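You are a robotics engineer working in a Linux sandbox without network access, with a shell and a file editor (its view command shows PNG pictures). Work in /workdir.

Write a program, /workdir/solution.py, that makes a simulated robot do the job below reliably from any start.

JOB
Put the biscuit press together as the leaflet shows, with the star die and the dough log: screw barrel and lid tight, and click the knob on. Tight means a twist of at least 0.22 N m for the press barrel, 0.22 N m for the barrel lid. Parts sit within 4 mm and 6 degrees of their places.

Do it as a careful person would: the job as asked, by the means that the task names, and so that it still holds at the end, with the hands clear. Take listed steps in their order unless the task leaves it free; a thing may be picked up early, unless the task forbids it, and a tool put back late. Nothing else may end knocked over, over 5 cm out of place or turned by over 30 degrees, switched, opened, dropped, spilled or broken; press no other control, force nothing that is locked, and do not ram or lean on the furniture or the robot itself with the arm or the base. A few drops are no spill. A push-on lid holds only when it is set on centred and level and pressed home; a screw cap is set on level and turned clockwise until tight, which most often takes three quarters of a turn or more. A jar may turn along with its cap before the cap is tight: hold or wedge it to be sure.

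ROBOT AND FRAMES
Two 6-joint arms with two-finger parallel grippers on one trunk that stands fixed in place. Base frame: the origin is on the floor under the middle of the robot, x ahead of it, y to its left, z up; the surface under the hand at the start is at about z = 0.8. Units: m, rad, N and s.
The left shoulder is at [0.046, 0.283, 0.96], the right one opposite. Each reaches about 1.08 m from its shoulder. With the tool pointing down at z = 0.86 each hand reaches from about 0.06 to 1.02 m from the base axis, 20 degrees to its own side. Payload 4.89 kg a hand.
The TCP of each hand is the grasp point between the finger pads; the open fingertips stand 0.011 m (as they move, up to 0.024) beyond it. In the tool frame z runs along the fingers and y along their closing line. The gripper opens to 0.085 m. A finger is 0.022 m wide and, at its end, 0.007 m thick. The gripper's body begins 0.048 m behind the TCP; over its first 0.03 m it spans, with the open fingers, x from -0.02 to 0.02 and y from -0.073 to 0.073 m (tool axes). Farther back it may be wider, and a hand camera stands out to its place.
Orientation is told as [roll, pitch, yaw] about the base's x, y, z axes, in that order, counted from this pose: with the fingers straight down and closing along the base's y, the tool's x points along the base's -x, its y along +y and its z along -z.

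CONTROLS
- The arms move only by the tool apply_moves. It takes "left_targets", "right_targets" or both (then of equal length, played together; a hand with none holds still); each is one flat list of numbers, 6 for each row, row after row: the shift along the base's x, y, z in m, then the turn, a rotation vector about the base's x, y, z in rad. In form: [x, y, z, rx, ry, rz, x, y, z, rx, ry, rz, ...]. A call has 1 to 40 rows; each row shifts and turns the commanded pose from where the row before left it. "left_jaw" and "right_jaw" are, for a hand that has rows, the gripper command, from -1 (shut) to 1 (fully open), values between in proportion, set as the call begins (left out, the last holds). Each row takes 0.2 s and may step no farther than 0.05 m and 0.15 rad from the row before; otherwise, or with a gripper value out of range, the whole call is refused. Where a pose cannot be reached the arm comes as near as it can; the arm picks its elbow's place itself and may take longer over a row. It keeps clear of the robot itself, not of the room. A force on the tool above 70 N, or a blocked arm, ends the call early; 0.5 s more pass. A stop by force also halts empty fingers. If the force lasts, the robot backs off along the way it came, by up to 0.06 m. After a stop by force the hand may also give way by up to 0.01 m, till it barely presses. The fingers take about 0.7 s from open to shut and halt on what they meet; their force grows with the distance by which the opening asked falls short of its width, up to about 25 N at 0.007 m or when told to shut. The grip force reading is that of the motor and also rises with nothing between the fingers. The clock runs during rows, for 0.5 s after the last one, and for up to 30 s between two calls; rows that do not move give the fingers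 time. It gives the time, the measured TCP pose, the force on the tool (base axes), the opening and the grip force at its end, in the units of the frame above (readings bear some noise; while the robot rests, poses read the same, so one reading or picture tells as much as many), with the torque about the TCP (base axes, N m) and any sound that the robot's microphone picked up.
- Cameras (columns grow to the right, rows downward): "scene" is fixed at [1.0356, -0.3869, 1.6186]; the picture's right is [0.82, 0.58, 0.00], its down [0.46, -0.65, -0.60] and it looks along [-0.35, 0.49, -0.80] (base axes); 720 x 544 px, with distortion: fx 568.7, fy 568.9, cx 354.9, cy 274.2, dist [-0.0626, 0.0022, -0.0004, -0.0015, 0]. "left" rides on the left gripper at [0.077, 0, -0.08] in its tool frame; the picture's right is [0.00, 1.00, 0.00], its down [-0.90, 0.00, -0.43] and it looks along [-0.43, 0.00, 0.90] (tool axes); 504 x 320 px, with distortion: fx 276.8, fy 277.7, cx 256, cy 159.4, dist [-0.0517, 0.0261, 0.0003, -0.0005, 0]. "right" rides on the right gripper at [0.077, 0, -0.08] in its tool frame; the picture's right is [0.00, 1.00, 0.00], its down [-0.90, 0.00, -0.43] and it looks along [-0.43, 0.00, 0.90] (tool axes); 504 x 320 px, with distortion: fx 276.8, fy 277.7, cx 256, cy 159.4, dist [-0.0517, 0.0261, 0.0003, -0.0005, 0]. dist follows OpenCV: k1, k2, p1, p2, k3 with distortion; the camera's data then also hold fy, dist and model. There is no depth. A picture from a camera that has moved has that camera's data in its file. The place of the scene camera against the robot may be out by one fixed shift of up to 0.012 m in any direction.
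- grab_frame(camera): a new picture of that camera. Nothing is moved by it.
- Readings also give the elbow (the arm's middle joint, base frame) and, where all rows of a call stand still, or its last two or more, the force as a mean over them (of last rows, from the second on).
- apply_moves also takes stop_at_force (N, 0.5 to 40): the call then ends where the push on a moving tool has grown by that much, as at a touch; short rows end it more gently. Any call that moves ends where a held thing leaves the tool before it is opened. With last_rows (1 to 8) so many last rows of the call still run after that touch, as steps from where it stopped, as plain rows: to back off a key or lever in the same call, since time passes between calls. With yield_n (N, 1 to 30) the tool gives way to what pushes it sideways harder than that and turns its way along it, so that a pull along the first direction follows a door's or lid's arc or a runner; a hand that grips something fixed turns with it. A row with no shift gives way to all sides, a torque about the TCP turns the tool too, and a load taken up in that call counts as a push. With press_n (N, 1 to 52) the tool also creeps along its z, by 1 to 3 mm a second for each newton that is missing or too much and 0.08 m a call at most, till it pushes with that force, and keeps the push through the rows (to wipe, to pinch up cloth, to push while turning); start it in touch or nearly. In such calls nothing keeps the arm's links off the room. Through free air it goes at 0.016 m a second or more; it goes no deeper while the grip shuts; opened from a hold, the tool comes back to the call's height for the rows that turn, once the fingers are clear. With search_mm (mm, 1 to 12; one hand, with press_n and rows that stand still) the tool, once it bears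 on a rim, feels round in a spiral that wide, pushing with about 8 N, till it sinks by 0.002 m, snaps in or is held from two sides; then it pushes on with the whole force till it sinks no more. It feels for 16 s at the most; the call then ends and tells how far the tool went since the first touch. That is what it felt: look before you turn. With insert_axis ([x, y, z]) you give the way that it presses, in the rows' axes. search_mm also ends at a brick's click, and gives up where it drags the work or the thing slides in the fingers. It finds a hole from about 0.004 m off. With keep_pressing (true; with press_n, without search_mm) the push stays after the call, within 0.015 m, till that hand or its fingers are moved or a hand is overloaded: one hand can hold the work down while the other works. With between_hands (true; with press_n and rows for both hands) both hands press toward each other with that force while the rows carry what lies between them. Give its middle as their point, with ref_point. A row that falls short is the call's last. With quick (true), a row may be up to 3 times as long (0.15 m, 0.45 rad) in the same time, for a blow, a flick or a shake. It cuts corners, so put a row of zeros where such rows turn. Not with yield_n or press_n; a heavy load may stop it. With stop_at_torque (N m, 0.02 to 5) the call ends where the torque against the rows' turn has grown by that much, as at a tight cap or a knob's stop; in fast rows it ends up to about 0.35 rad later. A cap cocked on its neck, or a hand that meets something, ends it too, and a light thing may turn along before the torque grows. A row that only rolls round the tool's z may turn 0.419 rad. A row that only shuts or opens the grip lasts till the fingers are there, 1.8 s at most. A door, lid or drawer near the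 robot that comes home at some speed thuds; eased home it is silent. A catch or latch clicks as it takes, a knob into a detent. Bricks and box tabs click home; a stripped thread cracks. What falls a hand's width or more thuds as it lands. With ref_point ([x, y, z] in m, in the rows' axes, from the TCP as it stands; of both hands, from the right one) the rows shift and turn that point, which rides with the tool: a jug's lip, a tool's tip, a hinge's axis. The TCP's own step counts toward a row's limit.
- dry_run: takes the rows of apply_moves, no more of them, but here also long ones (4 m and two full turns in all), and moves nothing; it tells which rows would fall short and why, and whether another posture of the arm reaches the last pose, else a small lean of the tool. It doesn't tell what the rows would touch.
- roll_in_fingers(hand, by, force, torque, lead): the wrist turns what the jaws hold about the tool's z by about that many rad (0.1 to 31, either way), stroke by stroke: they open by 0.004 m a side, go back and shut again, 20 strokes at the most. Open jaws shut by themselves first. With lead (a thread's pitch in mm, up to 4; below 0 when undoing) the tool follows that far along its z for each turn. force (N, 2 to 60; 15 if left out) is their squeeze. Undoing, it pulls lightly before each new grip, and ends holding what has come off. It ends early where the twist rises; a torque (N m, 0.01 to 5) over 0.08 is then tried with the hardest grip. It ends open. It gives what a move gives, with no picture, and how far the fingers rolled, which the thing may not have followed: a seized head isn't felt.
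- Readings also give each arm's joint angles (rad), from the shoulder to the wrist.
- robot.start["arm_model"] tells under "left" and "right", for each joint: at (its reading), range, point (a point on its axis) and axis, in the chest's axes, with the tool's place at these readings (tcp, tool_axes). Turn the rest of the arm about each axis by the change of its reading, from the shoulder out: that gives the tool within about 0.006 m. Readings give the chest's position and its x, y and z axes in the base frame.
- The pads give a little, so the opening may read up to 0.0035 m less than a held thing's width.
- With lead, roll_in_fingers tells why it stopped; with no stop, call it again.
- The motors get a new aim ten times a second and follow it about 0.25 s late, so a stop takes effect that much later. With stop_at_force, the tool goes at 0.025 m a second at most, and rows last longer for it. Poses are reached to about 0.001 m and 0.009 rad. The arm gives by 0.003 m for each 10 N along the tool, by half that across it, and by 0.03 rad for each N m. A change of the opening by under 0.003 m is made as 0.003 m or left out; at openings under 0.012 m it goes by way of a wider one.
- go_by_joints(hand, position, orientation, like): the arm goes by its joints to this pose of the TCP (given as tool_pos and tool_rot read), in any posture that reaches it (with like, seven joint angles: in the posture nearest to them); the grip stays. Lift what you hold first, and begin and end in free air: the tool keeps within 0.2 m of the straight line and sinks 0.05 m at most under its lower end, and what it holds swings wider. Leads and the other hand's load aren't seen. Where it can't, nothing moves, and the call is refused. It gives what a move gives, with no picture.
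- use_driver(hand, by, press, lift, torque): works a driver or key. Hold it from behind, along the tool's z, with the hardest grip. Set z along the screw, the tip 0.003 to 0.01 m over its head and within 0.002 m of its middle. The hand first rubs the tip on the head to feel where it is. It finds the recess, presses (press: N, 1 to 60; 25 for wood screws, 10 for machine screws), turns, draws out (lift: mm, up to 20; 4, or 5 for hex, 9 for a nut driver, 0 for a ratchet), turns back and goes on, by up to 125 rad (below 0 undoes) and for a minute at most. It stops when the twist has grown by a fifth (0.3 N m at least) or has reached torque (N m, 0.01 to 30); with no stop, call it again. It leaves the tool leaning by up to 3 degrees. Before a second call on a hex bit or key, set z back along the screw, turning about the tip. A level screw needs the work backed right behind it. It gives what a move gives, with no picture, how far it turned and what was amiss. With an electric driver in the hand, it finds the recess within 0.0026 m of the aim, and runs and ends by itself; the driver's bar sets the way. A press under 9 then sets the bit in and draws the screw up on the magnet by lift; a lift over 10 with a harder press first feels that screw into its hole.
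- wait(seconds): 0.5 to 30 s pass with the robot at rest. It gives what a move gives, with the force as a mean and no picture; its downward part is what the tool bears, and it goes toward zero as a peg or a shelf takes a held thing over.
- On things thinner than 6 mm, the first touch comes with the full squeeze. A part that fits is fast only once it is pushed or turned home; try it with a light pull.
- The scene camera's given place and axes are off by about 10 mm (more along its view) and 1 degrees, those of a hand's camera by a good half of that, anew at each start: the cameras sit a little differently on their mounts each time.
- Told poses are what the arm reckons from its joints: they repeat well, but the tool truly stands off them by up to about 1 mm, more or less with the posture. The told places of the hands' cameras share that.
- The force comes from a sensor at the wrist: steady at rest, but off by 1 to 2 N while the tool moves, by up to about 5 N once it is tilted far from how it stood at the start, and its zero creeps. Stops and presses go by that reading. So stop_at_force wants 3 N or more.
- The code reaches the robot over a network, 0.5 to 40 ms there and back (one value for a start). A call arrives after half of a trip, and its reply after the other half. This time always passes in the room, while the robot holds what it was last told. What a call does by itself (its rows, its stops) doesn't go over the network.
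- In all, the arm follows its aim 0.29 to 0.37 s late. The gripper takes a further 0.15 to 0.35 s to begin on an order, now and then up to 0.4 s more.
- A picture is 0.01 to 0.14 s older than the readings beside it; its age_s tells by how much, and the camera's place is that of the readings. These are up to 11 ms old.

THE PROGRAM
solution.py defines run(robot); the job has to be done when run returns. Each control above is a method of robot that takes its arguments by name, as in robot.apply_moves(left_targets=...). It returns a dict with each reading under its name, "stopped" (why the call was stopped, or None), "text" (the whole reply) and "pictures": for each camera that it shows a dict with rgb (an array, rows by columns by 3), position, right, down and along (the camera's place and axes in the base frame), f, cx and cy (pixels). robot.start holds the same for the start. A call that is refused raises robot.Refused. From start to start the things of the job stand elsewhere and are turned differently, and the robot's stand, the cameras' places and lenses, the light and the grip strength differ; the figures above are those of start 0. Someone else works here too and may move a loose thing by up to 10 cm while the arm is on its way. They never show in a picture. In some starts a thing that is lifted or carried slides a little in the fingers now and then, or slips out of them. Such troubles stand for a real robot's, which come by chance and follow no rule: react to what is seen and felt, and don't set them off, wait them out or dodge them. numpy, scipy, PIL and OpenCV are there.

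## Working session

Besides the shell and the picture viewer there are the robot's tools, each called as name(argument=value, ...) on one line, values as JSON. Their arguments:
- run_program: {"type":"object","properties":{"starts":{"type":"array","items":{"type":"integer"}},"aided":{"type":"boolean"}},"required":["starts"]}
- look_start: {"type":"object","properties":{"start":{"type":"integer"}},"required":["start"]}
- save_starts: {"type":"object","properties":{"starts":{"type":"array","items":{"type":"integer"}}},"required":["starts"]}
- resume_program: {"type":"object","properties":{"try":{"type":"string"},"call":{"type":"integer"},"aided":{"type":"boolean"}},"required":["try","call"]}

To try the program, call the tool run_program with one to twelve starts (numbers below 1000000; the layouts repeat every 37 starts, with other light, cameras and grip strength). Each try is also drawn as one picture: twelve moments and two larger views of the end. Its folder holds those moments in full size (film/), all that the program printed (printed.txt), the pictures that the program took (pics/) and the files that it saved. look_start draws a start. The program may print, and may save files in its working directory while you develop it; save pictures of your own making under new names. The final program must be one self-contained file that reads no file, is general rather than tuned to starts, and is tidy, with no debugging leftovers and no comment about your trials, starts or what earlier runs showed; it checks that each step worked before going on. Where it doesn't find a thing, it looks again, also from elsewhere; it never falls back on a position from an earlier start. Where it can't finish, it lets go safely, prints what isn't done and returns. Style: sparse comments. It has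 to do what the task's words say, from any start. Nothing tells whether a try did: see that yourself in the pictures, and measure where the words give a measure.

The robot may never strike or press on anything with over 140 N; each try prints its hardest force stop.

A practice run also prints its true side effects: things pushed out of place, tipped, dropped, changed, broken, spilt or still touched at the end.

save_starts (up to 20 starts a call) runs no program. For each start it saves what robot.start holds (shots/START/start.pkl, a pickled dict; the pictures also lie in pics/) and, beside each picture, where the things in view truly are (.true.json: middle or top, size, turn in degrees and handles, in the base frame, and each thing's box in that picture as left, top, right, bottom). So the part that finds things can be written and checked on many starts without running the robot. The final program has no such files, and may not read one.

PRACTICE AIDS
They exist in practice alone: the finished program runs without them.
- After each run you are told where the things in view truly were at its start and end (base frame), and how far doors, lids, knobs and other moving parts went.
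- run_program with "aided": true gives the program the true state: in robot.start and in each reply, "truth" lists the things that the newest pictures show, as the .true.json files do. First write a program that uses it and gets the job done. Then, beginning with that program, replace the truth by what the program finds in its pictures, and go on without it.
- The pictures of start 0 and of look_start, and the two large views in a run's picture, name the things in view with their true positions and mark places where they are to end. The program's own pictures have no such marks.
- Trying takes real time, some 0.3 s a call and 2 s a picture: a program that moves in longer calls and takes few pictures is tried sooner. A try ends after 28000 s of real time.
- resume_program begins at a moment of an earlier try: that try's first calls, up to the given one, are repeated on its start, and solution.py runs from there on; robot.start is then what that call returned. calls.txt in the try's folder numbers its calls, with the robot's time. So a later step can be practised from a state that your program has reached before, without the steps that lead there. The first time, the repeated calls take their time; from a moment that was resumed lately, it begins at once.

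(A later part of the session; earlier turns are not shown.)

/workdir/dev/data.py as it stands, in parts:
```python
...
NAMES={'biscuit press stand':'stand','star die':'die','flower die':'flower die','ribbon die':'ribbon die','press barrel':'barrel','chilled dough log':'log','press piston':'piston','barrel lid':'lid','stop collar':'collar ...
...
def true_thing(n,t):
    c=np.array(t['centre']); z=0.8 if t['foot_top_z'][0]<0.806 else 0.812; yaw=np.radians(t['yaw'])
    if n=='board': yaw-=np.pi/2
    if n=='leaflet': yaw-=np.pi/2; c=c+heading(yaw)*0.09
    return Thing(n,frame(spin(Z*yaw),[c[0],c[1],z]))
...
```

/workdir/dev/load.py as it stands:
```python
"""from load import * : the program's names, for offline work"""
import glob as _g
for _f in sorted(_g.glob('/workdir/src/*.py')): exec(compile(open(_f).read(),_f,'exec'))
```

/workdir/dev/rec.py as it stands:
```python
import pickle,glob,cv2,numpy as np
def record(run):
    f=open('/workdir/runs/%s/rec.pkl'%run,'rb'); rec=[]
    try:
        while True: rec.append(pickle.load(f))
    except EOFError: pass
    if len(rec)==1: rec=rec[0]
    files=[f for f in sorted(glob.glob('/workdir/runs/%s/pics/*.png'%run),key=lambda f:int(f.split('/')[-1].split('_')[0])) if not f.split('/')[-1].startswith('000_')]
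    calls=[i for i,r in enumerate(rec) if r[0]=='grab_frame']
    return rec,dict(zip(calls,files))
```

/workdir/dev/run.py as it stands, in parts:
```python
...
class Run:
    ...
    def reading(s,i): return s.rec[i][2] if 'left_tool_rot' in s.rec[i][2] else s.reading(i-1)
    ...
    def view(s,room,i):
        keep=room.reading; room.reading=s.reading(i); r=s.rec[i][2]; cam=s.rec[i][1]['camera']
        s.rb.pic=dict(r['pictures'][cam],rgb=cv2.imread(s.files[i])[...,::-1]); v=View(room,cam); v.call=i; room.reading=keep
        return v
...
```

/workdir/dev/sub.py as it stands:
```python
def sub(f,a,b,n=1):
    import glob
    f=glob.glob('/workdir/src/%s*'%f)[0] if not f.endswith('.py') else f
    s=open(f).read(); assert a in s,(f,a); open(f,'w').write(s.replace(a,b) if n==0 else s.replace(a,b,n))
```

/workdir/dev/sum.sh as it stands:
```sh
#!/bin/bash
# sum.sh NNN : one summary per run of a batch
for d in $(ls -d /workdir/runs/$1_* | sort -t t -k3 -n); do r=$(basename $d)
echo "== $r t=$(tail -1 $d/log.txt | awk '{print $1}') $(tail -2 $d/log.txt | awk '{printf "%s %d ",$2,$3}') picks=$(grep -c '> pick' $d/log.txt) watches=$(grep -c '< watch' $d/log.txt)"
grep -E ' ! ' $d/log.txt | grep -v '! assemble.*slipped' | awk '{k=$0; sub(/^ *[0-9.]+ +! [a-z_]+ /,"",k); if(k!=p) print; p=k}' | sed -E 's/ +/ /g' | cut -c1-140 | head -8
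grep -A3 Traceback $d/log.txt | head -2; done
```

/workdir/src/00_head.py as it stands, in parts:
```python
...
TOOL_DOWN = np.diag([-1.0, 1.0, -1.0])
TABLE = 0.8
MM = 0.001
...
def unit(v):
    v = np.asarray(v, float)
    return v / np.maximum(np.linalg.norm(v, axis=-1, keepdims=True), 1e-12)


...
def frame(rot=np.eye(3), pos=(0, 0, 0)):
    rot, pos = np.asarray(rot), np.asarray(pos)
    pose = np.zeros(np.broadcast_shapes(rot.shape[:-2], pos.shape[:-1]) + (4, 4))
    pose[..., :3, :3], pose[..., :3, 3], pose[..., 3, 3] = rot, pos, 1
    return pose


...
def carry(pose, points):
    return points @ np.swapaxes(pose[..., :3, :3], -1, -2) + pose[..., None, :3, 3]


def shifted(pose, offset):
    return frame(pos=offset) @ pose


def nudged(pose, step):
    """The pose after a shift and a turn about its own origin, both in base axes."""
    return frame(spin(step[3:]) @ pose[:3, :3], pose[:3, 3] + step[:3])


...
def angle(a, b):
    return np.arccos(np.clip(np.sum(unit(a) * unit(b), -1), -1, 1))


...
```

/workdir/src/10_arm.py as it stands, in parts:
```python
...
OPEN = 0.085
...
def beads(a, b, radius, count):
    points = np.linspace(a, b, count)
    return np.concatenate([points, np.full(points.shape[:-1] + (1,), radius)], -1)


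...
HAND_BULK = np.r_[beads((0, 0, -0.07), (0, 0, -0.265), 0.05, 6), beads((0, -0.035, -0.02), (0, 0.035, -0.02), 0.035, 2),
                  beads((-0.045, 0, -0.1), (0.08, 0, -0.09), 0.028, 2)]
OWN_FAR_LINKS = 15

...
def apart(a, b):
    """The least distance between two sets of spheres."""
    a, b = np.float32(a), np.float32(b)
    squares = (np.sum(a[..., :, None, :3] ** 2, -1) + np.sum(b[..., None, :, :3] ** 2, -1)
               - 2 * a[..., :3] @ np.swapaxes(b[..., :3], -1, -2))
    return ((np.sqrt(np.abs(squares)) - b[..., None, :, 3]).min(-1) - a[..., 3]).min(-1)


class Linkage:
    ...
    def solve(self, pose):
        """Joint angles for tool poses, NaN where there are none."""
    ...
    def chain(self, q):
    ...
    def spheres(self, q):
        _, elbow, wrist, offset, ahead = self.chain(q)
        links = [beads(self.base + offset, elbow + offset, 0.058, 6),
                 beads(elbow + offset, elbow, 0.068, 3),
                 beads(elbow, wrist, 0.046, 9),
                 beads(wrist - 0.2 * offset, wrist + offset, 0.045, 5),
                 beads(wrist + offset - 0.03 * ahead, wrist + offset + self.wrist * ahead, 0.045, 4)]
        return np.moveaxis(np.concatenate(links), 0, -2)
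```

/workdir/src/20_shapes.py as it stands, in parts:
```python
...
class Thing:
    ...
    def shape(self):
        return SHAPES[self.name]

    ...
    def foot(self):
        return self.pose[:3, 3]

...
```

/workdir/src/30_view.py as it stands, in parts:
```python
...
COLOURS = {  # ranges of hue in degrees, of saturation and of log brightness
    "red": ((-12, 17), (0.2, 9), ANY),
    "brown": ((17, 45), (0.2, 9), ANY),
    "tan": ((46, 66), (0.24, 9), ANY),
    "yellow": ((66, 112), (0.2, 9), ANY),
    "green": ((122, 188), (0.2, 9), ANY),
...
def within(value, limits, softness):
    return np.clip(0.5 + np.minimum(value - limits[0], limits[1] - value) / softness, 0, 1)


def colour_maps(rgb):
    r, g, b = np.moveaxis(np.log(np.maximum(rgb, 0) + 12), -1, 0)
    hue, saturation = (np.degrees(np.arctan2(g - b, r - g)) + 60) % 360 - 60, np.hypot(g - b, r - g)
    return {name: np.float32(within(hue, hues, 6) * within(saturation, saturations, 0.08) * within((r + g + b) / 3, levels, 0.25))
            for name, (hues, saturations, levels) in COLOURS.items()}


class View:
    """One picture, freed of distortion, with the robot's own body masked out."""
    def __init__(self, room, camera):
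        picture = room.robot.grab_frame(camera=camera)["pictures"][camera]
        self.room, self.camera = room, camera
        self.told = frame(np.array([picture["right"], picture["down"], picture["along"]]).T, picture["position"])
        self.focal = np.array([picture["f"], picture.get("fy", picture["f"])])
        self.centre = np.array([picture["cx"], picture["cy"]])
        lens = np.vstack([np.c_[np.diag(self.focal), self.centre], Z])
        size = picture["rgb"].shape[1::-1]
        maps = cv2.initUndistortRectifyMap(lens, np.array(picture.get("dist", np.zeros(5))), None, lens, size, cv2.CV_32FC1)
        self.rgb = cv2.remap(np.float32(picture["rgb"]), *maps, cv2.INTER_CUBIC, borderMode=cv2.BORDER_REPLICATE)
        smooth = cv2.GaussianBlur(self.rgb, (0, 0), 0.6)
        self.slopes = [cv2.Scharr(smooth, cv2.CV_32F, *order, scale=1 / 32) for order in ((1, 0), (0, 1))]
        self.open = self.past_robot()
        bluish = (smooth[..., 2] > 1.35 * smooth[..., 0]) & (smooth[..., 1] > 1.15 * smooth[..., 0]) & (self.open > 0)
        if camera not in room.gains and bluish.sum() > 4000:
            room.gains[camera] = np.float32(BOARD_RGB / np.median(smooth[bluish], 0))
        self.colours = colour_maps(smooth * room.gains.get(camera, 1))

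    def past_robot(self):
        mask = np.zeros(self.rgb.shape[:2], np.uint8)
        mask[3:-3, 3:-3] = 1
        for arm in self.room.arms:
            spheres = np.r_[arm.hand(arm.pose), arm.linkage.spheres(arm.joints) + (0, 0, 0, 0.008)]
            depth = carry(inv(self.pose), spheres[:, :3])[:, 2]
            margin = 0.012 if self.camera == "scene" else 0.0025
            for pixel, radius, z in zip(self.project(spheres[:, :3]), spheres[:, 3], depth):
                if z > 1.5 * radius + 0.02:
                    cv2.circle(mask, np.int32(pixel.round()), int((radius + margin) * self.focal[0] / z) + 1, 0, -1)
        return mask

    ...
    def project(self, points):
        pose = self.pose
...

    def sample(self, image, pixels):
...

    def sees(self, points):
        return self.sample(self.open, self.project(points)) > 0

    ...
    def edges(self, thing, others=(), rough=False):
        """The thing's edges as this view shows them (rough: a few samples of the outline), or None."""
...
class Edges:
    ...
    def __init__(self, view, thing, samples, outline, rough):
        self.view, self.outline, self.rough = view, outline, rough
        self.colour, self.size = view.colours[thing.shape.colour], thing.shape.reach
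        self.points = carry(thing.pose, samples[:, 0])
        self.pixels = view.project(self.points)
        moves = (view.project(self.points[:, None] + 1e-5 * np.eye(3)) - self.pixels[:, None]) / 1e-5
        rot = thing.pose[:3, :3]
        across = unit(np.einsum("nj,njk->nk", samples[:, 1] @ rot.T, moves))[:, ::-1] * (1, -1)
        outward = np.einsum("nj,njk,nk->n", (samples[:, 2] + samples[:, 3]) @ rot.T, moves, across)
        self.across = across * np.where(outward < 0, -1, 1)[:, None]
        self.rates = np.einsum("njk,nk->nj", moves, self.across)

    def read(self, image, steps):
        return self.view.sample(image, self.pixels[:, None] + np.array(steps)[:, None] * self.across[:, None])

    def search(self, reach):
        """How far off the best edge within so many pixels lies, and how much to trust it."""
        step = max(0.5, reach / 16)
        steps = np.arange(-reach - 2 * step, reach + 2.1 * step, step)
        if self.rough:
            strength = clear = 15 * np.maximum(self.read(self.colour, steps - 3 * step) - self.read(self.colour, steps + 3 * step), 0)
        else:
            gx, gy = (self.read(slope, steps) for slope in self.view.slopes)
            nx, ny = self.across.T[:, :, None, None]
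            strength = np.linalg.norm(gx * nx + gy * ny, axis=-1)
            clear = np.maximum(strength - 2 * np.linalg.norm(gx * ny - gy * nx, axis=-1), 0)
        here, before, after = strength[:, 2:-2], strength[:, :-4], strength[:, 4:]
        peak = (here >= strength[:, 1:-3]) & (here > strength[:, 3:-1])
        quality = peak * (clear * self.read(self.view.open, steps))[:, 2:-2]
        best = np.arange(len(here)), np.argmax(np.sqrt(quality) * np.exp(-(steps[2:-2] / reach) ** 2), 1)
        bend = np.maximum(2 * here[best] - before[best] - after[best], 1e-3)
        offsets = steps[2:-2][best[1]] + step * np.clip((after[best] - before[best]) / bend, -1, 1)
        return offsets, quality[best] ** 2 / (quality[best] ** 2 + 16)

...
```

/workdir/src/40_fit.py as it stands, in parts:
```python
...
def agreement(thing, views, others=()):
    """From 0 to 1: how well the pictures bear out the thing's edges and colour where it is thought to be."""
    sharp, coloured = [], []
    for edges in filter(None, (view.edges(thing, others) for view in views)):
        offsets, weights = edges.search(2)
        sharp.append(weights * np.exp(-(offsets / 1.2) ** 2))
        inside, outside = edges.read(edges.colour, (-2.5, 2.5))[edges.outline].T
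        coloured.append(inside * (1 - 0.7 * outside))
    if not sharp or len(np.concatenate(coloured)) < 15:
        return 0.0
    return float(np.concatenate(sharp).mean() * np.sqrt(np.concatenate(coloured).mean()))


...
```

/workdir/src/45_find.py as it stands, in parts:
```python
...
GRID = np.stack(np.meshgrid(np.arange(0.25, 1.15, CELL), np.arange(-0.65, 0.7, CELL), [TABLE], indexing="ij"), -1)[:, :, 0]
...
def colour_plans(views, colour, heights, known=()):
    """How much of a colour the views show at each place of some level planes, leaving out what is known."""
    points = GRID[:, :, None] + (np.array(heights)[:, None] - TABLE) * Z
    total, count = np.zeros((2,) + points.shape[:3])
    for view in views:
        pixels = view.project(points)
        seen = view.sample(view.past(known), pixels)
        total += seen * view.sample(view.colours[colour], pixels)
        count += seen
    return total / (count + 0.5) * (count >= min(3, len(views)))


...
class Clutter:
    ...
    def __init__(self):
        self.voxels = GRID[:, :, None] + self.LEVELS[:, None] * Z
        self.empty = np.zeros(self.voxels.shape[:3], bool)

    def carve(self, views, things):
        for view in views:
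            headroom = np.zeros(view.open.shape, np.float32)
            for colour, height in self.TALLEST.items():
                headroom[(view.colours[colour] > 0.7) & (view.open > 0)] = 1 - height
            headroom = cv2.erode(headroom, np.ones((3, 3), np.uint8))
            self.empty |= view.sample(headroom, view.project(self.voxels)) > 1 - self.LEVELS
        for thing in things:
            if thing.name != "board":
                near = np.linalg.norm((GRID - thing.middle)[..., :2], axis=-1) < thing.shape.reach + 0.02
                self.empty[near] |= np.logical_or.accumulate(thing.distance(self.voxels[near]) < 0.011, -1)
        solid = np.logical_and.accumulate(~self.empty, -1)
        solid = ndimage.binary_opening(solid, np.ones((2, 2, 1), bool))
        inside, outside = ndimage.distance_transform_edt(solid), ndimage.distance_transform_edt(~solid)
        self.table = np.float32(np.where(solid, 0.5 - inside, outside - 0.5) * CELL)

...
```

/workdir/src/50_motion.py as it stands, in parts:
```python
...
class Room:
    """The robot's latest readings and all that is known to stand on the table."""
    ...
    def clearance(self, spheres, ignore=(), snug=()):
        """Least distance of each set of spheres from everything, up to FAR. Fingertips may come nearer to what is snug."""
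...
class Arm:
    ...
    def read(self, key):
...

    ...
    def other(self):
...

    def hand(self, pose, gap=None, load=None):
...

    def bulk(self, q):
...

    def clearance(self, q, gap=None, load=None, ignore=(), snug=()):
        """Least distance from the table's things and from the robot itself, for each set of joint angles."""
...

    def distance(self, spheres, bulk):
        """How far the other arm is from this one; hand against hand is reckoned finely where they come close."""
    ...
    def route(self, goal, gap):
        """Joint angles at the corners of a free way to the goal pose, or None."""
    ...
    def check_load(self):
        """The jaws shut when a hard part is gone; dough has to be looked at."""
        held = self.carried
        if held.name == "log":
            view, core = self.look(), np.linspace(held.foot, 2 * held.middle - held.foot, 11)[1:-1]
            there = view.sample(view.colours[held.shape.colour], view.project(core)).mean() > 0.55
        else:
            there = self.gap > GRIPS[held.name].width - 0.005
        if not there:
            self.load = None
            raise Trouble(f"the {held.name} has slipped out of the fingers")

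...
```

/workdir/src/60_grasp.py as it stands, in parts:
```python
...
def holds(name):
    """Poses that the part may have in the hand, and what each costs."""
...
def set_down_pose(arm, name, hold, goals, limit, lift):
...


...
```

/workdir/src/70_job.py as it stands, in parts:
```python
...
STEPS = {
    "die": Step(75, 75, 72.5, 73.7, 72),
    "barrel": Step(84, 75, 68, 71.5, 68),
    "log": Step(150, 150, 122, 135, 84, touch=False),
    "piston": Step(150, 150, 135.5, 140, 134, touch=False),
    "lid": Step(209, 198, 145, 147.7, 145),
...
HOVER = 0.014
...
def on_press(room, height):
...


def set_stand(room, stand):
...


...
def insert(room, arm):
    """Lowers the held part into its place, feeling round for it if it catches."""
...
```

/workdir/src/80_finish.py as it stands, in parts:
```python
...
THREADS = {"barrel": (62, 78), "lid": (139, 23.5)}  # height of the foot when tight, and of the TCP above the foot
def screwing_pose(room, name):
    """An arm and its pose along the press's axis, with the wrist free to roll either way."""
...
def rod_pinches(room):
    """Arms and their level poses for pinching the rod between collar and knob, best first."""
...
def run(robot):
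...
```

```bash
cd /workdir/dev; ls; for f in t4.py t5.py t6.py; do echo "## $f"; cat $f | cut -c1-220; done; echo; cat data.py | cut -c1-220; ls ../shots | tr '\n' ' '
```

```text
__pycache__
build.py
cal13.pkl
cal14.pkl
cal16.pkl
cal2.pkl
cal20.pkl
cal21.pkl
cal22.pkl
cal24.pkl
cal3.pkl
cal31.pkl
cal34.pkl
cal8.pkl
col.pkl
col.py
col2.py
collect.py
data.py
dims.json
dims.py
hooks.py
kin.py
lg.sh
lib.py
load.py
pics.py
pose13.pkl
pose14.pkl
pose16.pkl
pose2.pkl
pose20.pkl
pose21.pkl
pose22.pkl
pose24.pkl
pose3.pkl
pose31.pkl
pose34.pkl
pose8.pkl
rec.py
run.py
sheet.py
sheet2.py
sub.py
sum.sh
t1.py
t2.py
t3.py
t4.py
t5.py
t6.py
t7.py
t_kin.py
tab.py
x_jaw.py
x_settle.py
## t4.py
from data import *
import sys
ims=[]
for a in sys.argv[1:]:
    s,n,k=a.split(','); s=int(s); room,allv,truth=dataset(s); room.mounts,P=pickle.load(open(f'pose{s}.pkl','rb'))
    room.things={m:Thing(m,p) for m,p in P.items() if m!=n}; views=[v for v in allv if v.tag in('scene','high','mid')]
    place=blobs(views,n,[t for t in room.things.values() if t.name!='board'])[int(k)]; t=identify(room,n,place,views); print(place,t.score,t.middle,t.axis)
    vs=nearest_views(views,place,5); ims+=[overlay(v,[t],3,(place,50)) for v in vs]+[np.zeros((300,300,3),np.uint8)]*(5-len(vs))
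sheet(ims,5)
## t5.py
from run import *
R=Run('020_start8'); room=R.cluttered(259); t=room.things['piston']; print(room.unknown_below)
t0=time.time(); p,s=next_move(room,t)
print(p.cost,p.arm and (p.arm.name,p.opening,np.degrees(angle(p.tool[:3,2],-Z)),p.hold[:3,3]),s[0],time.time()-t0)
## t6.py
from run import *
ims=[]
for name,calls in ('020_start2',(216,218,220)),('020_start14',(269,271,273)):
    R=Run(name); room=R.room(calls[0]); arm=[a for a in room.arms if a.load][0]; t=arm.carried
    print(name,np.round(t.middle*1000,1),room.truth['log']['centre'],np.round(room.things['stand'].foot*1000,1),room.truth['stand']['centre'])
    for i in calls:
        v=R.view(room,i); ims.append(overlay(v,[t],3,(t.middle,80)))
sheet(ims,3)

from load import *
import pickle,glob,time
NAMES={'biscuit press stand':'stand','star die':'die','flower die':'flower die','ribbon die':'ribbon die','press barrel':'barrel','chilled dough log':'log','press piston':'piston','barrel lid':'lid','stop collar':'collar
SETS={int(f.split('start')[1].split('/')[0]):f for f in sorted(glob.glob('/workdir/runs/01[34]*/data.pkl'))}
class Fake:
    def grab_frame(s,camera): return {'pictures':{camera:s.pic}}
def dataset(s):
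    d=pickle.load(open(SETS[s] if isinstance(s,int) else s,'rb')); rb=Fake(); rb.start=d['start']; room=Room(rb); views=[]
    for p in d['views']:
        rb.pic=p; room.reading=p['read']; v=View(room,p['cam']); v.tag=p['tag']; views.append(v)
    truth={NAMES[k]:t for k,t in d['truth'].items() if k in NAMES}
    return room,views,truth
def true_thing(n,t):
    c=np.array(t['centre']); z=0.8 if t['foot_top_z'][0]<0.806 else 0.812; yaw=np.radians(t['yaw'])
    if n=='board': yaw-=np.pi/2
    if n=='leaflet': yaw-=np.pi/2; c=c+heading(yaw)*0.09
    return Thing(n,frame(spin(Z*yaw),[c[0],c[1],z]))
def overlay(v,things,k=2,crop=None,gain=.75,matches=False):
    im=np.uint8(255*(np.clip(v.rgb,0,255)/255)**gain)[...,::-1]; x0=y0=0
    if crop is not None:
        c,h=crop; u=v.project(c[None])[0]; x0=int(np.clip(u[0]-h,0,im.shape[1]-2*h)); y0=int(np.clip(u[1]-h,0,im.shape[0]-2*h)); im=im[y0:y0+2*h,x0:x0+2*h]
    im=cv2.resize(im,None,fx=k,fy=k,interpolation=cv2.INTER_CUBIC)
    for t in things:
        e=v.edges(t,things)
        if not e: continue
        for p,oo in zip(e.pixels,e.outline):
            cv2.circle(im,np.int32(np.round(((p-(x0,y0)+.5)*k-.5)*8)),8 if k>2 else 4,(0,255,0) if oo else (255,0,255),-1,cv2.LINE_AA,3)
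    return im
def sheet(ims,cols,name='a'):
    h=max(i.shape[0] for i in ims); w=max(i.shape[1] for i in ims); M=np.zeros((h*((len(ims)+cols-1)//cols),w*cols,3),np.uint8)
    for i,m in enumerate(ims): M[h*(i//cols):h*(i//cols)+m.shape[0],w*(i%cols):w*(i%cols)+m.shape[1]]=m
    cv2.imwrite(f'/workdir/view/{name}.jpg',M,[cv2.IMWRITE_JPEG_QUALITY,88])
0 1 10 11 12 13 14 15 16 17 18 19 2 20 21 22 23 24 26 27 28 29 3 31 32 33 34 35 36 4 5 6 7 8 9 
```

```bash
cd /workdir/dev; cat load.py | head -20; python3 - <<'E'
from sub import sub
sub('30','''    return {name: np.float32(within(hue, hues, 6) * within(saturation, saturations, 0.08) * within((r + g + b) / 3, levels, 0.25))
            for name, (hues, saturations, levels) in COLOURS.items()}''','''    level = (r + g + b) / 3
    return {name: np.uint8(255 * within(hue, hues, 6) * within(saturation, saturations, 0.08) * within(level, levels, 0.25))
            for name, (hues, saturations, levels) in COLOURS.items()}''')
sub('30','''        self.rgb = cv2.remap(np.float32(picture["rgb"]), *maps, cv2.INTER_CUBIC, borderMode=cv2.BORDER_REPLICATE)
        smooth = cv2.GaussianBlur(self.rgb, (0, 0), 0.6)
        self.slopes = [cv2.Scharr(smooth, cv2.CV_32F, *order, scale=1 / 32) for order in ((1, 0), (0, 1))]
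        self.open = self.past_robot()
''','''        rgb = cv2.remap(np.float32(picture["rgb"]), *maps, cv2.INTER_CUBIC, borderMode=cv2.BORDER_REPLICATE)
        smooth = cv2.GaussianBlur(rgb, (0, 0), 0.6)
        self.slopes = [np.int16(cv2.Scharr(smooth, cv2.CV_32F, *order)) for order in ((1, 0), (0, 1))]
        self.open = self.past_robot(rgb.shape[:2])
''')
sub('30','''    def past_robot(self):
        mask = np.zeros(self.rgb.shape[:2], np.uint8)''','''    def past_robot(self, size):
        mask = np.zeros(size, np.uint8)''')
sub('30','''    def sees(self, points):''','''    def tint(self, colour, pixels):
        return self.sample(self.colours[colour], pixels) / 255

    def sees(self, points):''')
sub('30','''        self.colour, self.size = view.colours[thing.shape.colour], thing.shape.reach''','''        self.colour, self.size = thing.shape.colour, thing.shape.reach''')
sub('30','''    def read(self, image, steps):
        return self.view.sample(image, self.pixels[:, None] + np.array(steps)[:, None] * self.across[:, None])
''','''    def beside(self, steps):
        return self.pixels[:, None] + np.array(steps)[:, None] * self.across[:, None]

    def tint(self, steps):
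        return self.view.tint(self.colour, self.beside(steps))
''')
sub('30','''np.maximum(self.read(self.colour, steps - 3 * step) - self.read(self.colour, steps + 3 * step), 0)''','''np.maximum(self.tint(steps - 3 * step) - self.tint(steps + 3 * step), 0)''')
sub('30','''(self.read(slope, steps) for slope in self.view.slopes)''','''(self.view.sample(slope, self.beside(steps)) / 32 for slope in self.view.slopes)''')
sub('30','''(clear * self.read(self.view.open, steps))''','''(clear * self.view.sample(self.view.open, self.beside(steps)))''')
sub('40','''edges.read(edges.colour, (-2.5, 2.5))''','''edges.tint((-2.5, 2.5))''')
sub('45','''view.sample(view.colours[colour], pixels)''','''view.tint(colour, pixels)''')
sub('45','''(view.colours[colour] > 0.7)''','''(view.colours[colour] > 180)''')
sub('45','''self.voxels = GRID[:, :, None] + self.LEVELS[:, None] * Z''','''self.voxels = np.float32(GRID[:, :, None] + self.LEVELS[:, None] * Z)''')
sub('45','''            self.empty |= view.sample(headroom, view.project(self.voxels)) > 1 - self.LEVELS
''','''            for k, level in enumerate(self.LEVELS):
                self.empty[:, :, k] |= view.sample(headroom, view.project(self.voxels[:, :, k])) > 1 - level
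''')
sub('50','''view.sample(view.colours[held.shape.colour], view.project(core))''','''view.tint(held.shape.colour, view.project(core))''')
sub('10','''        links = [beads(self.base + offset, elbow + offset, 0.058, 6),
                 beads(elbow + offset, elbow, 0.068, 3),
''','''        shoulder, housing = self.base + offset, 0.13 * (self.base - elbow)
        links = [beads(shoulder, elbow + offset + housing, 0.062, 6),
                 beads(elbow + 1.2 * offset, elbow + 0.9 * offset, 0.086, 2),
                 beads(elbow + 1.2 * offset + housing, elbow + 0.9 * offset + housing, 0.086, 2),
                 beads(elbow + 0.4 * offset, elbow, 0.07, 2),
''')
sub('10','OWN_FAR_LINKS = 15','OWN_FAR_LINKS = 18')
sub('/workdir/dev/run.py',"v=View(room,cam); v.call=i;","v=View(room,cam); v.rgb=undist(s.rb.pic); v.call=i;")
sub('/workdir/dev/data.py',"v=View(room,p['cam']); v.tag","v=View(room,p['cam']); v.rgb=undist(p); v.tag")
sub('/workdir/dev/data.py',"class Fake:","""def undist(p):
    K=np.array([[p['f'],0,p['cx']],[0,p.get('fy',p['f']),p['cy']],[0,0,1]]); return cv2.undistort(np.ascontiguousarray(p['rgb']),K,np.array(p['dist']))
class Fake:""")
E
cat > t8.py <<'E'
from data import *
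import json,sys
def layout(s):
    st=pickle.load(open(f'/workdir/shots/{s}/start.pkl','rb')); rb=Fake(); rb.start=st; room=Room(rb); T={}
    for f in glob.glob(f'/workdir/shots/{s}/**/*.true.json',recursive=True):
        d=json.load(open(f)); d=d if isinstance(d,list) else d.get('things') or d.get('truth')
        for t in d:
            if t['name'] in NAMES: T[NAMES[t['name']]]=t
    room.things={n:true_thing(n,t) for n,t in T.items()}; room.unknown_below=TABLE; room.reading=dict(st)
    for a in room.arms:
        home=frame(TOOL_DOWN,(0.36,-0.46*a.linkage.sign,TABLE+.44)); q=a.linkage.solve(home)
        room.reading[a.name+'_joint angles']=np.insert(q,2,0); room.reading[a.name+'_tool_pos']=home[:3,3]; room.reading[a.name+'_tool_rot']=[0,0,0]
    return room
STARTS=sorted(int(f.split('/')[-1]) for f in glob.glob('/workdir/shots/*'))
if __name__=='__main__':
  for s in STARTS:
    room=layout(s)
    if 'stand' not in room.things or 'leaflet' not in room.things: print(s,'missing',list(room.things)); continue
    out=[]
    for n in STEPS: room.things.pop(n,None)
    for n,step in STEPS.items():
        poses,costs=holds(n); lift=(step.clear-step.release)*MM+HOVER
        ok=[i for i in np.argsort(costs) if angle(poses[i][:3,2],-Z)<.01][0]
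        c=min(set_down_pose(a,n,poses[ok],on_press(room,step.release)[None],.62,lift)[0] for a in room.arms); out.append('%s %.1f'%(n[:3],c))
        room.assembled[n]=step.rest; set_stand(room,room.things['stand'])
        if n in THREADS:
            a,t=screwing_pose(room,n); q=a.linkage.solve(t)
            out.append('S%s%.0f'%(a.name[0],1000*room.clearance(a.linkage.spheres(q[None]))[0])+('' if a.route(shifted(t,Z*.004),OPEN) else ' NOWAY'))
    print(s,np.round(room.things['stand'].foot[:2],2),*out,'pinches',len(rod_pinches(room)))
E
timeout 550 python3 t8.py
```

```text
"""from load import * : the program's names, for offline work"""
import glob as _g
for _f in sorted(_g.glob('/workdir/src/*.py')): exec(compile(open(_f).read(),_f,'exec'))
0 [0.66 0.02] die 1.3 bar 0.3 Sl40 log inf pis inf lid 2.0 Sl40 col inf kno 0.5 pinches 38
1 missing ['stand', 'die', 'log', 'piston', 'collar', 'barrel', 'lid', 'knob']
2 [0.71 0.12] die 1.3 bar 0.3 Sl40 log inf pis inf lid 2.0 Sl40 col inf kno 0.5 pinches 34
3 missing ['stand', 'die', 'log', 'piston', 'collar', 'barrel', 'lid', 'knob']
4 [ 0.68 -0.02] die 1.3 bar 0.3 Sr40 log inf pis inf lid 2.0 Sr40 col inf kno 0.5 pinches 39
5 [ 0.66 -0.08] die 1.3 bar 0.3 Sr40 log inf pis inf lid 2.0 Sr40 col inf kno 0.5 pinches 36
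6 [0.76 0.07] die 1.3 bar 0.3 Sl40 log inf pis inf lid 2.0 Sl40 col inf kno 0.5 pinches 25
7 [ 0.64 -0.04] die 1.3 bar 0.3 Sr40 log inf pis inf lid 2.0 Sr40 col inf kno 0.5 pinches 38
8 [ 0.72 -0.08] die 1.3 bar 0.3 Sr40 log inf pis inf lid 2.0 Sr40 col inf kno 0.5 pinches 28
9 [0.71 0.07] die 1.3 bar 0.3 Sl40 log inf pis inf lid 2.0 Sl40 col inf kno 0.5 pinches 31
10 [0.7  0.06] die 1.3 bar 0.3 Sl40 log inf pis inf lid 2.0 Sl40 col inf kno 0.5 pinches 28
11 missing ['stand', 'die', 'log', 'piston', 'collar', 'barrel', 'lid', 'knob', 'flower die']
12 [0.78 0.11] die 1.3 bar 0.3 Sl40 log inf pis inf lid 2.0 Sl40 col inf kno 0.5 pinches 30
13 [0.71 0.12] die 1.3 bar 0.3 Sl40 log inf pis inf lid 2.0 Sl40 col inf kno 0.5 pinches 34
14 [0.76 0.02] die 1.3 bar 0.3 Sl40 log inf pis inf lid 2.0 Sl40 col inf kno 0.6 pinches 28
15 [ 0.71 -0.03] die 1.3 bar 0.3 Sr40 log inf pis inf lid 2.0 Sr40 col inf kno 0.5 pinches 32
16 [ 0.84 -0.05] die 1.3 bar 0.4 Sr40 log inf pis inf lid inf Sr40 col inf kno inf pinches 22
17 [0.66 0.02] die 1.3 bar 0.3 Sl40 log inf pis inf lid 2.0 Sl40 col inf kno 0.5 pinches 40
18 missing ['stand', 'die', 'log', 'piston', 'collar', 'barrel', 'lid', 'knob', 'flower die', 'ribbon die']
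19 [0.64 0.05] die 1.3 bar 0.3 Sl40 log inf pis inf lid 2.0 Sl40 col inf kno 0.5 pinches 35
20 missing ['stand', 'die', 'log', 'piston', 'collar', 'barrel', 'lid', 'knob', 'flower die', 'ribbon die']
21 [ 0.76 -0.03] die 1.3 bar 0.3 Sr40 log inf pis inf lid 2.0 Sr40 col inf kno 0.5 pinches 28
22 [0.76 0.02] die 1.3 bar 0.3 Sl40 log inf pis inf lid 2.0 Sl40 col inf kno 0.6 pinches 28
23 [0.73 0.  ] die 1.3 bar 0.4 Sl40 log inf pis inf lid 2.0 Sl40 col inf kno 0.5 pinches 35
24 [0.66 0.12] die 1.3 bar 0.3 Sl40 log inf pis inf lid 2.0 Sl40 col inf kno 0.5 pinches 35
26 [ 0.71 -0.03] die 1.3 bar 0.3 Sr40 log inf pis inf lid 2.0 Sr40 col inf kno 0.5 pinches 35
27 [ 0.76 -0.03] die 1.3 bar 0.3 Sr40 log inf pis inf lid 2.0 Sr40 col inf kno 0.5 pinches 28
28 missing ['stand', 'die', 'log', 'piston', 'collar', 'barrel', 'lid', 'knob', 'flower die']
29 [0.71 0.12] die 1.3 bar 0.3 Sl40 log inf pis inf lid 2.0 Sl40 col inf kno 0.5 pinches 34
31 [ 0.71 -0.08] die 1.3 bar 0.3 Sr40 log inf pis inf lid 2.0 Sr40 col inf kno 0.5 pinches 30
32 [ 0.66 -0.08] die 1.3 bar 0.3 Sr40 log inf pis inf lid 2.0 Sr40 col inf kno 0.5 pinches 36
33 [0.67 0.02] die 1.3 bar 0.3 Sl40 log inf pis inf lid 2.0 Sl40 col inf kno 0.5 pinches 38
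34 [0.81 0.02] die 1.3 bar 0.4 Sl40 log inf pis inf lid inf Sl40 col inf kno inf pinches 24
35 [0.71 0.02] die 1.3 bar 0.4 Sl40 log inf pis inf lid 2.0 Sl40 col inf kno 0.5 pinches 35
36 [ 0.71 -0.08] die 1.3 bar 0.3 Sr40 log inf pis inf lid 2.0 Sr40 col inf kno 0.5 pinches 30
```

```bash
cd /workdir/dev; grep -n -B6 -A2 '\.418 ' ../runs/026_start8/log.txt | cut -c1-190; cat > t9.py <<'E'
from run import *
R=Run('026_start8'); room=R.room(417); arm=room.arms[1]; a=R.rec[418][1]; p=arm.pose
for r in np.reshape(a['right_targets'],(-1,6)):
    p=nudged(p,r); q=arm.linkage.solve(p); s=arm.linkage.spheres(q)[12:21]
    ds={n:(t.distance(s[:,:3])-s[:,3]).min() for n,t in room.things.items()}; n=min(ds,key=ds.get)
    print(np.round(q,2),n,round(ds[n]*1000),np.argmin(room.things[n].distance(s[:,:3])),'self',round(1000*float(apart(arm.hand(p),s))),'other',round(1000*float(apart(arm.other.bulk(arm.other.joints),s))))
E
python3 t9.py
```

```text
570-1368.8    .413 pic right
571-1368.8      = pick lid mid[733.7 63.1 820.2] tilt0.0 sc0.47 ERR[-1.3 0.1 -0.6] ttilt0 agree0.44 
572-1370.3    .414 r 2  [733.4 63.2 864.9] F [-0.4 -0.9 2.6] g 74.4 
573-1372.2    .415 r 4 {'stop_at_force': 6} [734.6 62.4 842.4] F [-0.3 -0.7 1.8] g 74.4 
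574-1373.4    .416 r 2 {'stop_at_force': 6} [734.2 64.0 841.3] F [-0.6 -0.3 2.3] g 74.4 
575-1374.6    .417 r 2 {'stop_at_force': 6} [733.8 62.8 841.7] F [-1.3 -0.2 2.3] g 74.4 
576:1376.0    .418 r 3 {'stop_at_force': 6} [733.8 63.1 838.6] F [-1.2 0.7 1.8] g 74.4 ['the right forearm leant on something, up to 4 N']
577-1376.0    .419 pic right
578-1376.0      = pick lid mid[733.9 63.2 820.2] tilt0.0 sc0.47 ERR[-1.1 0.2 -0.6] ttilt0 agree0.35 
[0.46 0.95 0.95 1.9  1.57 0.03] piston 21 8 self 78 other 457
[0.46 0.95 0.95 1.91 1.57 0.03] piston 20 8 self 78 other 457
[0.46 0.95 0.95 1.91 1.57 0.03] piston 20 8 self 78 other 457
```

```bash
cd /workdir/dev; cat > t9.py <<'E'
from run import *
import os
R=Run('026_start8'); room=R.room(418); arm=room.arms[1]
def rel(arm,q,pts):
    _,el,wr,off,ah=arm.linkage.chain(q); ax=unit(wr-el); o=unit(off); dn=np.cross(ax,o); dn*=-np.sign(dn[2]); r=pts-wr
    return np.c_[r@ax,r@o,r@dn]
for n,t in room.things.items():
    pts=carry(t.pose,t.shape.samples[:,0]); r=rel(arm,arm.joints,pts); d=np.linalg.norm(np.c_[np.maximum(r[:,0],0)+np.minimum(r[:,0]+arm.linkage.fore,0),r[:,1:]],axis=1)
    if d.min()<.13: print(n,round(d.min()*1000),np.round(r[d.argmin()]*1000))
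print(arm.linkage.offset,arm.linkage.wrist,arm.linkage.hand,arm.linkage.fore, arm.read('elbow'),arm.linkage.chain(arm.joints)[1:3])
print(room.truth['piston'])
print([ (i,np.round(R.rec[i][2]['right_tool_pos'],4)) for i in (417,418)])
rows=[]
for d in sorted(glob.glob('/workdir/runs/02[06]_*')):
    n=os.path.basename(d); R=Run(n)
    for i,(k,a,q) in enumerate(R.rec):
        if k!='apply_moves' or not q['state']['assembled']: continue
        room=R.room(i)
        for arm in room.arms:
            if arm.name+'_targets' not in a: continue
            for m in room.assembled:
                t=room.things.get(m)
                if not t: continue
                r=rel(arm,arm.joints,carry(t.pose,t.shape.corners)); dd=np.linalg.norm(np.c_[np.maximum(r[:,0],0)+np.minimum(r[:,0]+arm.linkage.fore,0),r[:,1:]],axis=1)
                rows.append((dd.min(),n,i,m,np.round(r[dd.argmin()]*1000)))
seen=set()
for r in sorted(rows,key=lambda r:r[0])[:200]:
    if (r[1],r[3]) not in seen: seen.add((r[1],r[3])); print(round(r[0]*1000),*r[1:])
E
python3 t9.py | head -20
```

```text
leaflet 114 [-288.   17.  113.]
barrel 118 [ 39.   2. 111.]
piston 63 [34. 15. 51.]
0.13395758 0.09995864 0.24199218 0.39197146579821346 [ 0.3671 -0.261   1.2068] (array([ 0.37045034, -0.26714601,  1.20697175]), array([ 0.7030809 , -0.10358561,  1.07950988]))
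{'name': 'press piston', 'centre': [0.714, -0.078, 0.981], 'size': [0.041, 0.041, 0.075], 'yaw': -84.0, 'tilt': 0, 'foot_top_z': [0.944, 1.019]}
[(417, array([0.7338, 0.0628, 0.8417])), (418, array([0.7338, 0.0631, 0.8386]))]
63 026_start8 418 piston [34. 14. 51.]
75 026_start11 378 piston [46. 32. 50.]
83 020_start2 361 piston [-40.  63.  54.]
86 026_start5 311 piston [10. 59. 62.]
92 026_start3 339 piston [17. 56. 71.]
111 020_start2 361 lid [-18.  41. 103.]
118 026_start8 418 barrel [ 40.   1. 111.]
118 020_start2 361 barrel [-19.  45. 109.]
121 026_start11 378 barrel [ 50.  18. 109.]
126 026_start1 348 piston [124.   4.  25.]
126 026_start5 311 barrel [ 36.  40. 114.]
129 026_start3 339 lid [ 20.  32. 124.]
133 026_start8 418 log [ 49.   6. 124.]
135 020_start14 450 piston [120. -10.  60.]
```

```bash
cd /workdir; cat runs/0*/log.txt 2>/dev/null | grep -o "the [a-z]* [a-z ]* leant" | sort | uniq -c; cd dev; python3 - <<'E'
from sub import sub
sub('10','''                 beads(elbow, wrist, 0.046, 9),
                 beads(wrist - 0.2 * offset, wrist + offset, 0.045, 5),
                 beads(wrist + offset - 0.03 * ahead, wrist + offset + self.wrist * ahead, 0.045, 4)]''','''                 beads(elbow, wrist, 0.05, 9),
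                 beads(wrist - 0.1 * offset, wrist + 0.2 * offset, 0.068, 2),
                 beads(wrist + 0.6 * offset, wrist + offset, 0.052, 3),
                 beads(wrist + offset - 0.02 * ahead, wrist + offset + self.wrist * ahead, 0.052, 4)]''')
sub('/workdir/dev/sum.sh','grep -A3 Traceback',"""grep -oE '^ *[0-9.]+ +\\.[0-9]+|the [a-z ]* leant[^N]*N' $d/log.txt | grep -B1 leant | tr -s ' \\n' ' ' | cut -c1-200 | grep leant
grep -A3 Traceback""")
E
cat > t9.py <<'E'
from run import *
for n,i in (('026_start8',418),('026_start13',68),('026_start4',403),('020_start14',176),('026_start1',210),('020_start14',518),('026_start11',384),('020_start2',67)):
    R=Run(n); room=R.room(i); arm=[a for a in room.arms if a.name+'_targets' in R.rec[i][1]][0]
    p=R.room(i-1).arms[room.arms.index(arm)].pose; P=[]
    for r in np.reshape(R.rec[i][1][arm.name+'_targets'],(-1,6)): p=nudged(p,r); P.append(p)
    q=arm.linkage.solve(np.array(P)); room.unknown_below=.7
    print(n,i,round(1000*np.nanmin(room.clearance(arm.linkage.spheres(q)))), 'self',round(1000*np.nanmin(apart(arm.bulk(q)[:,:len(HAND_BULK)],arm.linkage.spheres(q)[:,:OWN_FAR_LINKS]))))
E
python3 t9.py
```

```text
     13 the left upper arm leant
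      4 the right forearm leant
     20 the right upper arm leant
026_start8 418 -4 self 175
026_start13 68 -12 self 164
026_start4 403 -9 self 179
020_start14 176 -11 self 167
026_start1 210 -9 self 139
020_start14 518 -12 self 138
026_start11 384 -11 self 151
020_start2 67 -8 self 139Traceback (most recent call last):
  File "<stdin>", line 8, in <module>
  File "/workdir/dev/sub.py", line 3, in sub
    f=glob.glob('/workdir/src/%s*'%f)[0] if not f.endswith('.py') else f
      ~~~~~~~~~~~~~~~~~~~~~~~~~~~~~~~^^^
IndexError: list index out of range
```

```bash
cd /workdir; grep -l 'forearm leant' runs/0*/log.txt; grep -h -B3 'forearm leant' runs/01*/log.txt runs/02[1-5]*/log.txt | cut -c1-170 | head -20; cat >> dev/sum.sh <<'E'
E
python3 - <<'E'
s=open('/workdir/dev/sum.sh').read()
s=s.replace('grep -A3 Traceback',"""grep leant $d/log.txt | sed -E 's/^ *[0-9.]+ +(\\.[0-9]+).*(the [a-z ]*) leant[^0-9]*([0-9]+ N).*/\\1 \\2 LEANT \\3/' | head -4
grep -A3 Traceback""")
open('/workdir/dev/sum.sh','w').write(s)
E
dev/sum.sh 026 | head -12
```

```text
runs/018_start16/log.txt
runs/026_start8/log.txt
 845.4      = pick lid mid[832.8 100.2 820.2] tilt0.0 sc0.45 ERR[0.8 -0.8 -0.6] ttilt0 agree0.47
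 846.7    .276 r 2  [827.2 93.1 864.6] F [-0.4 0.3 0.8] g 74.1 
 848.5    .277 r 4 {'stop_at_force': 6} [827.2 93.4 840.8] F [-0.1 0.2 0.2] g 74.1 
 849.9    .278 r 3 {'stop_at_force': 6} [827.3 93.2 837.9] F [-0.3 0.2 0.6] g 74.1 ['the right forearm leant on something, up to 8 N']
 849.9    .279 pic right
 849.9      = pick lid mid[832.8 100.2 820.2] tilt0.0 sc0.45 ERR[0.8 -0.8 -0.6] ttilt0 agree0.45
 852.4    .280 r 2 {'right_jaw': -1.0} [827.4 93.6 838.4] F [0.3 -0.3 0.8] g 58.1 ['the right forearm leant on something, up to 11 N']
 854.1    .281 r 5  [826.9 92.7 874.3] F [0.6 0.0 0.3] g 58.1 ['the right forearm leant on something, up to 9 N']
== 026_start1 t=1934.7 cpu 235 maxrss 532  picks=9 watches=9
1234.5 ! insert the knob has slipped out of the fingers
1684.8 ! press_knob the knob did not click
.210 the left upper arm LEANT 5 N
== 026_start3 t=1478.9 cpu 158 maxrss 509  picks=8 watches=9
.66 the left upper arm LEANT 24 N
.379 the left upper arm LEANT 10 N
== 026_start4 t=1499.0 cpu 179 maxrss 510  picks=8 watches=9
.56 the right upper arm LEANT 19 N
.58 the right upper arm LEANT 30 N
.59 the right upper arm LEANT 47 N
.60 the right upper arm LEANT 48 Ngrep: runs/02[1-5]*/log.txt: No such file or directory
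```

```bash
cd /workdir/dev; cat > t9.py <<'E'
from run import *
def rel(arm,q,pts):
    _,el,wr,off,ah=arm.linkage.chain(q); ax=unit(wr-el); o=unit(off); dn=np.cross(ax,o); dn*=-np.sign(dn[2]); r=pts-wr
    return np.c_[r@ax,r@o,r@dn]
R=Run('018_start16')
for i in 277,278,280:
  room=R.room(i); arm=room.arms[1]; room.unknown_below=.7
  for n,t in room.things.items():
    pts=carry(t.pose,t.shape.samples[:,0]); r=rel(arm,arm.joints,pts); d=np.linalg.norm(np.c_[np.maximum(r[:,0],0)+np.minimum(r[:,0]+arm.linkage.fore,0),r[:,1:]],axis=1)
    if d.min()<.1: print(i,n,round(d.min()*1000),np.round(r[d.argmin()]*1000))
  print(round(1000*room.clearance(arm.linkage.spheres(arm.joints))))
E
python3 t9.py
```

```text
40
40
40
```

```bash
cd /workdir/dev; cat >> t9.py <<'E'
print({n:np.round(t.foot,3).tolist() for n,t in room.things.items()}, arm.joints, arm.linkage.chain(arm.joints)[1:3])
for n,t in room.things.items():
    pts=carry(t.pose,t.shape.samples[:,0]); r=rel(arm,arm.joints,pts); d=np.linalg.norm(np.c_[np.maximum(r[:,0],0)+np.minimum(r[:,0]+arm.linkage.fore,0),r[:,1:]],axis=1)
    if d.min()<.2: print(i,n,round(d.min()*1000),np.round(r[d.argmin()]*1000))
print(room.truth['leaflet'], room.truth['piston'])
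E
python3 t9.py
```

```text
40
40
40
{} [ 0.421  1.15   0.609  1.922  1.485 -0.476] (array([ 0.41384152, -0.26156994,  1.13370233]), array([ 0.76523874, -0.10422393,  1.06037295]))Traceback (most recent call last):
  File "/workdir/dev/t9.py", line 16, in <module>
    print(room.truth['leaflet'], room.truth['piston'])
          ^^^^^^^^^^
AttributeError: 'Room' object has no attribute 'truth'
```

```bash
cd /workdir/dev; cat > t9.py <<'E'
from t8 import *
room=layout(16); arm=room.arms[1]; q=np.array([ 0.421,1.15,0.609,1.922,1.485,-0.476]); print(room.things['leaflet'].foot)
from run import Run
import os
for n in sorted(glob.glob('/workdir/runs/02*_start16'))+sorted(glob.glob('/workdir/runs/019_start16')): print(n, Run(os.path.basename(n)).room(150).things['leaflet'].foot)
t=room.things['leaflet']; pts=carry(t.pose,t.shape.samples[:,0])
_,el,wr,off,ah=arm.linkage.chain(q); ax=unit(wr-el); o=unit(off); dn=np.cross(ax,o); dn*=-np.sign(dn[2]); r=pts-el; r=np.c_[r@ax,r@o,r@dn]
d=np.hypot(r[:,1],r[:,2])+np.maximum(-r[:,0],0); print(np.round(r[d.argmin()]*1000), room.clearance(arm.linkage.spheres(q)))
E
python3 t9.py
```

```text
[ 0.615 -0.04   0.8  ]
[68.  1. 55.] 0.008306647818786365
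```

```bash
cd /workdir; grep -h "left the tool" runs/02[06]*/log.txt | cut -c1-230 | head; cd dev; python3 - <<'E'
from run import *
import os
for d in sorted(glob.glob('/workdir/runs/02[06]_*')):
    R=Run(os.path.basename(d))
    for i,(k,a,q) in enumerate(R.rec):
        if q.get('stopped') and 'push' not in q['stopped'] and 'force' not in q['stopped']: print(d[-12:],i,k,q['stopped'][:150],[l and l[0] for l in q['state']['loads']])
E
```

```text
 306.0    .114 l 9  [887.3 245.1 913.1] F [0.4 0.0 0.4] g 16.4 ['stopped in row 7 (left hand): the held thing left the tool; the commanded pose is now the ']
 574.9    .200 r 2 {'right_jaw': -0.2} [622.6 -102.1 869.8] F [-0.5 0.6 0.4] g 35.6 ['stopped in row 2 (right hand): the held thing left the tool; the commanded pose is now the']
1234.5    .396 l 13  [848.3 42.9 1039.5] F [0.2 0.3 -0.3] g 0.0 ['heard: thud', 'stopped in row 6 (left hand): the held thing left the tool; the commanded pose is now the ']
 631.1    .198 r 12  [689.9 18.2 1084.2] F [0.1 -0.1 -1.4] g 37.2 ['stopped in row 8 (right hand): the held thing left the tool; the commanded pose is now the']
 631.1    ! insert the right arm was stopped on its way: stopped in row 8 (right hand): the held thing left the tool; the commanded pose is now the measured one
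 631.1   ! assemble the right arm was stopped on its way: stopped in row 8 (right hand): the held thing left the tool; the commanded pose is now the measured one
 707.2    .210 r 1 {'right_jaw': -0.134} [645.7 -189.5 869.9] F [-0.6 0.4 0.0] g 37.2 ['stopped in row 1 (right hand): the held thing left the tool; the commanded pose is now the']
 256.4    .67 r 11  [759.4 69.8 976.2] F [0.2 -1.5 0.3] g 18.7 ['stopped in row 8 (right hand): the held thing left the tool; the commanded pose is now the']
 628.3    .188 l 5  [623.3 -100.9 907.9] F [0.5 0.1 -0.2] g 36.8 ['stopped in row 5 (left hand): the held thing left the tool; the commanded pose is now the ']
/020_start14 114 apply_moves stopped in row 7 (left hand): the held thing left the tool; the commanded pose is now the measured one ['barrel', None]
/020_start14 239 roll_in_fingers the twist at the wrist rose to the torque asked for [None, None]
/020_start14 240 roll_in_fingers the twist at the wrist rose to the torque asked for [None, None]
/020_start14 393 roll_in_fingers the twist at the wrist rose to the torque asked for [None, None]
/020_start14 394 roll_in_fingers the twist at the wrist rose to the torque asked for [None, None]
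s/020_start2 185 roll_in_fingers the twist at the wrist rose to the torque asked for [None, None]
s/020_start2 186 roll_in_fingers the twist at the wrist rose to the torque asked for [None, None]
s/020_start2 338 roll_in_fingers the twist at the wrist rose to the torque asked for [None, None]
s/020_start2 339 roll_in_fingers the twist at the wrist rose to the torque asked for [None, None]
/020_start31 218 roll_in_fingers the twist at the wrist rose to the torque asked for [None, None]
/020_start31 219 roll_in_fingers the twist at the wrist rose to the torque asked for [None, None]
/020_start31 709 roll_in_fingers the twist at the wrist rose to the torque asked for [None, None]
/020_start31 710 roll_in_fingers the twist at the wrist rose to the torque asked for [None, None]
s/020_start8 174 roll_in_fingers the twist at the wrist rose to the torque asked for [None, None]
s/020_start8 175 roll_in_fingers the twist at the wrist rose to the torque asked for [None, None]
s/020_start8 200 apply_moves stopped in row 2 (right hand): the held thing left the tool; the commanded pose is now the measured one [None, None]
s/026_start1 159 roll_in_fingers the twist at the wrist rose to the torque asked for [None, None]
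s/026_start1 160 roll_in_fingers the twist at the wrist rose to the torque asked for [None, None]
s/026_start1 323 roll_in_fingers the twist at the wrist rose to the torque asked for [None, None]
s/026_start1 324 roll_in_fingers the twist at the wrist rose to the torque asked for [None, None]
s/026_start1 396 apply_moves stopped in row 6 (left hand): the held thing left the tool; the commanded pose is now the measured one ['knob', None]
/026_start11 167 roll_in_fingers the twist at the wrist rose to the torque asked for [None, None]
/026_start11 168 roll_in_fingers the twist at the wrist rose to the torque asked for [None, None]
/026_start11 198 apply_moves stopped in row 8 (right hand): the held thing left the tool; the commanded pose is now the measured one [None, 'log']
/026_start11 424 roll_in_fingers the twist at the wrist rose to the torque asked for [None, None]
/026_start11 425 roll_in_fingers the twist at the wrist rose to the torque asked for [None, None]
s/026_start3 166 roll_in_fingers the twist at the wrist rose to the torque asked for [None, None]
s/026_start3 167 roll_in_fingers the twist at the wrist rose to the torque asked for [None, None]
s/026_start3 325 roll_in_fingers the twist at the wrist rose to the torque asked for [None, None]
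s/026_start3 326 roll_in_fingers the twist at the wrist rose to the torque asked for [None, None]
s/026_start4 167 roll_in_fingers the twist at the wrist rose to the torque asked for [None, None]
s/026_start4 168 roll_in_fingers the twist at the wrist rose to the torque asked for [None, None]
s/026_start4 336 roll_in_fingers the twist at the wrist rose to the torque asked for [None, None]
s/026_start4 337 roll_in_fingers the twist at the wrist rose to the torque asked for [None, None]
s/026_start5 185 roll_in_fingers the twist at the wrist rose to the torque asked for [None, None]
s/026_start5 186 roll_in_fingers the twist at the wrist rose to the torque asked for [None, None]
s/026_start5 210 apply_moves stopped in row 1 (right hand): the held thing left the tool; the commanded pose is now the measured one [None, None]
s/026_start5 352 roll_in_fingers the twist at the wrist rose to the torque asked for [None, None]
s/026_start5 353 roll_in_fingers the twist at the wrist rose to the torque asked for [None, None]
s/026_start5 368 apply_moves stopped in row 29 (right hand): the arm was blocked (upper arm on something outside); the commanded pose is now the measured one [None, None]
s/026_start6 67 apply_moves stopped in row 8 (right hand): the held thing left the tool; the commanded pose is now the measured one [None, 'die']
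s/026_start7 178 roll_in_fingers the twist at the wrist rose to the torque asked for [None, None]
s/026_start7 179 roll_in_fingers the twist at the wrist rose to the torque asked for [None, None]
s/026_start7 338 roll_in_fingers the twist at the wrist rose to the torque asked for [None, None]
s/026_start7 339 roll_in_fingers the twist at the wrist rose to the torque asked for [None, None]
s/026_start8 161 roll_in_fingers the twist at the wrist rose to the torque asked for [None, None]
s/026_start8 162 roll_in_fingers the twist at the wrist rose to the torque asked for [None, None]
s/026_start8 188 apply_moves stopped in row 5 (left hand): the held thing left the tool; the commanded pose is now the measured one ['log', None]
s/026_start8 450 roll_in_fingers the twist at the wrist rose to the torque asked for [None, None]
s/026_start8 451 roll_in_fingers the twist at the wrist rose to the torque asked for [None, None]
```

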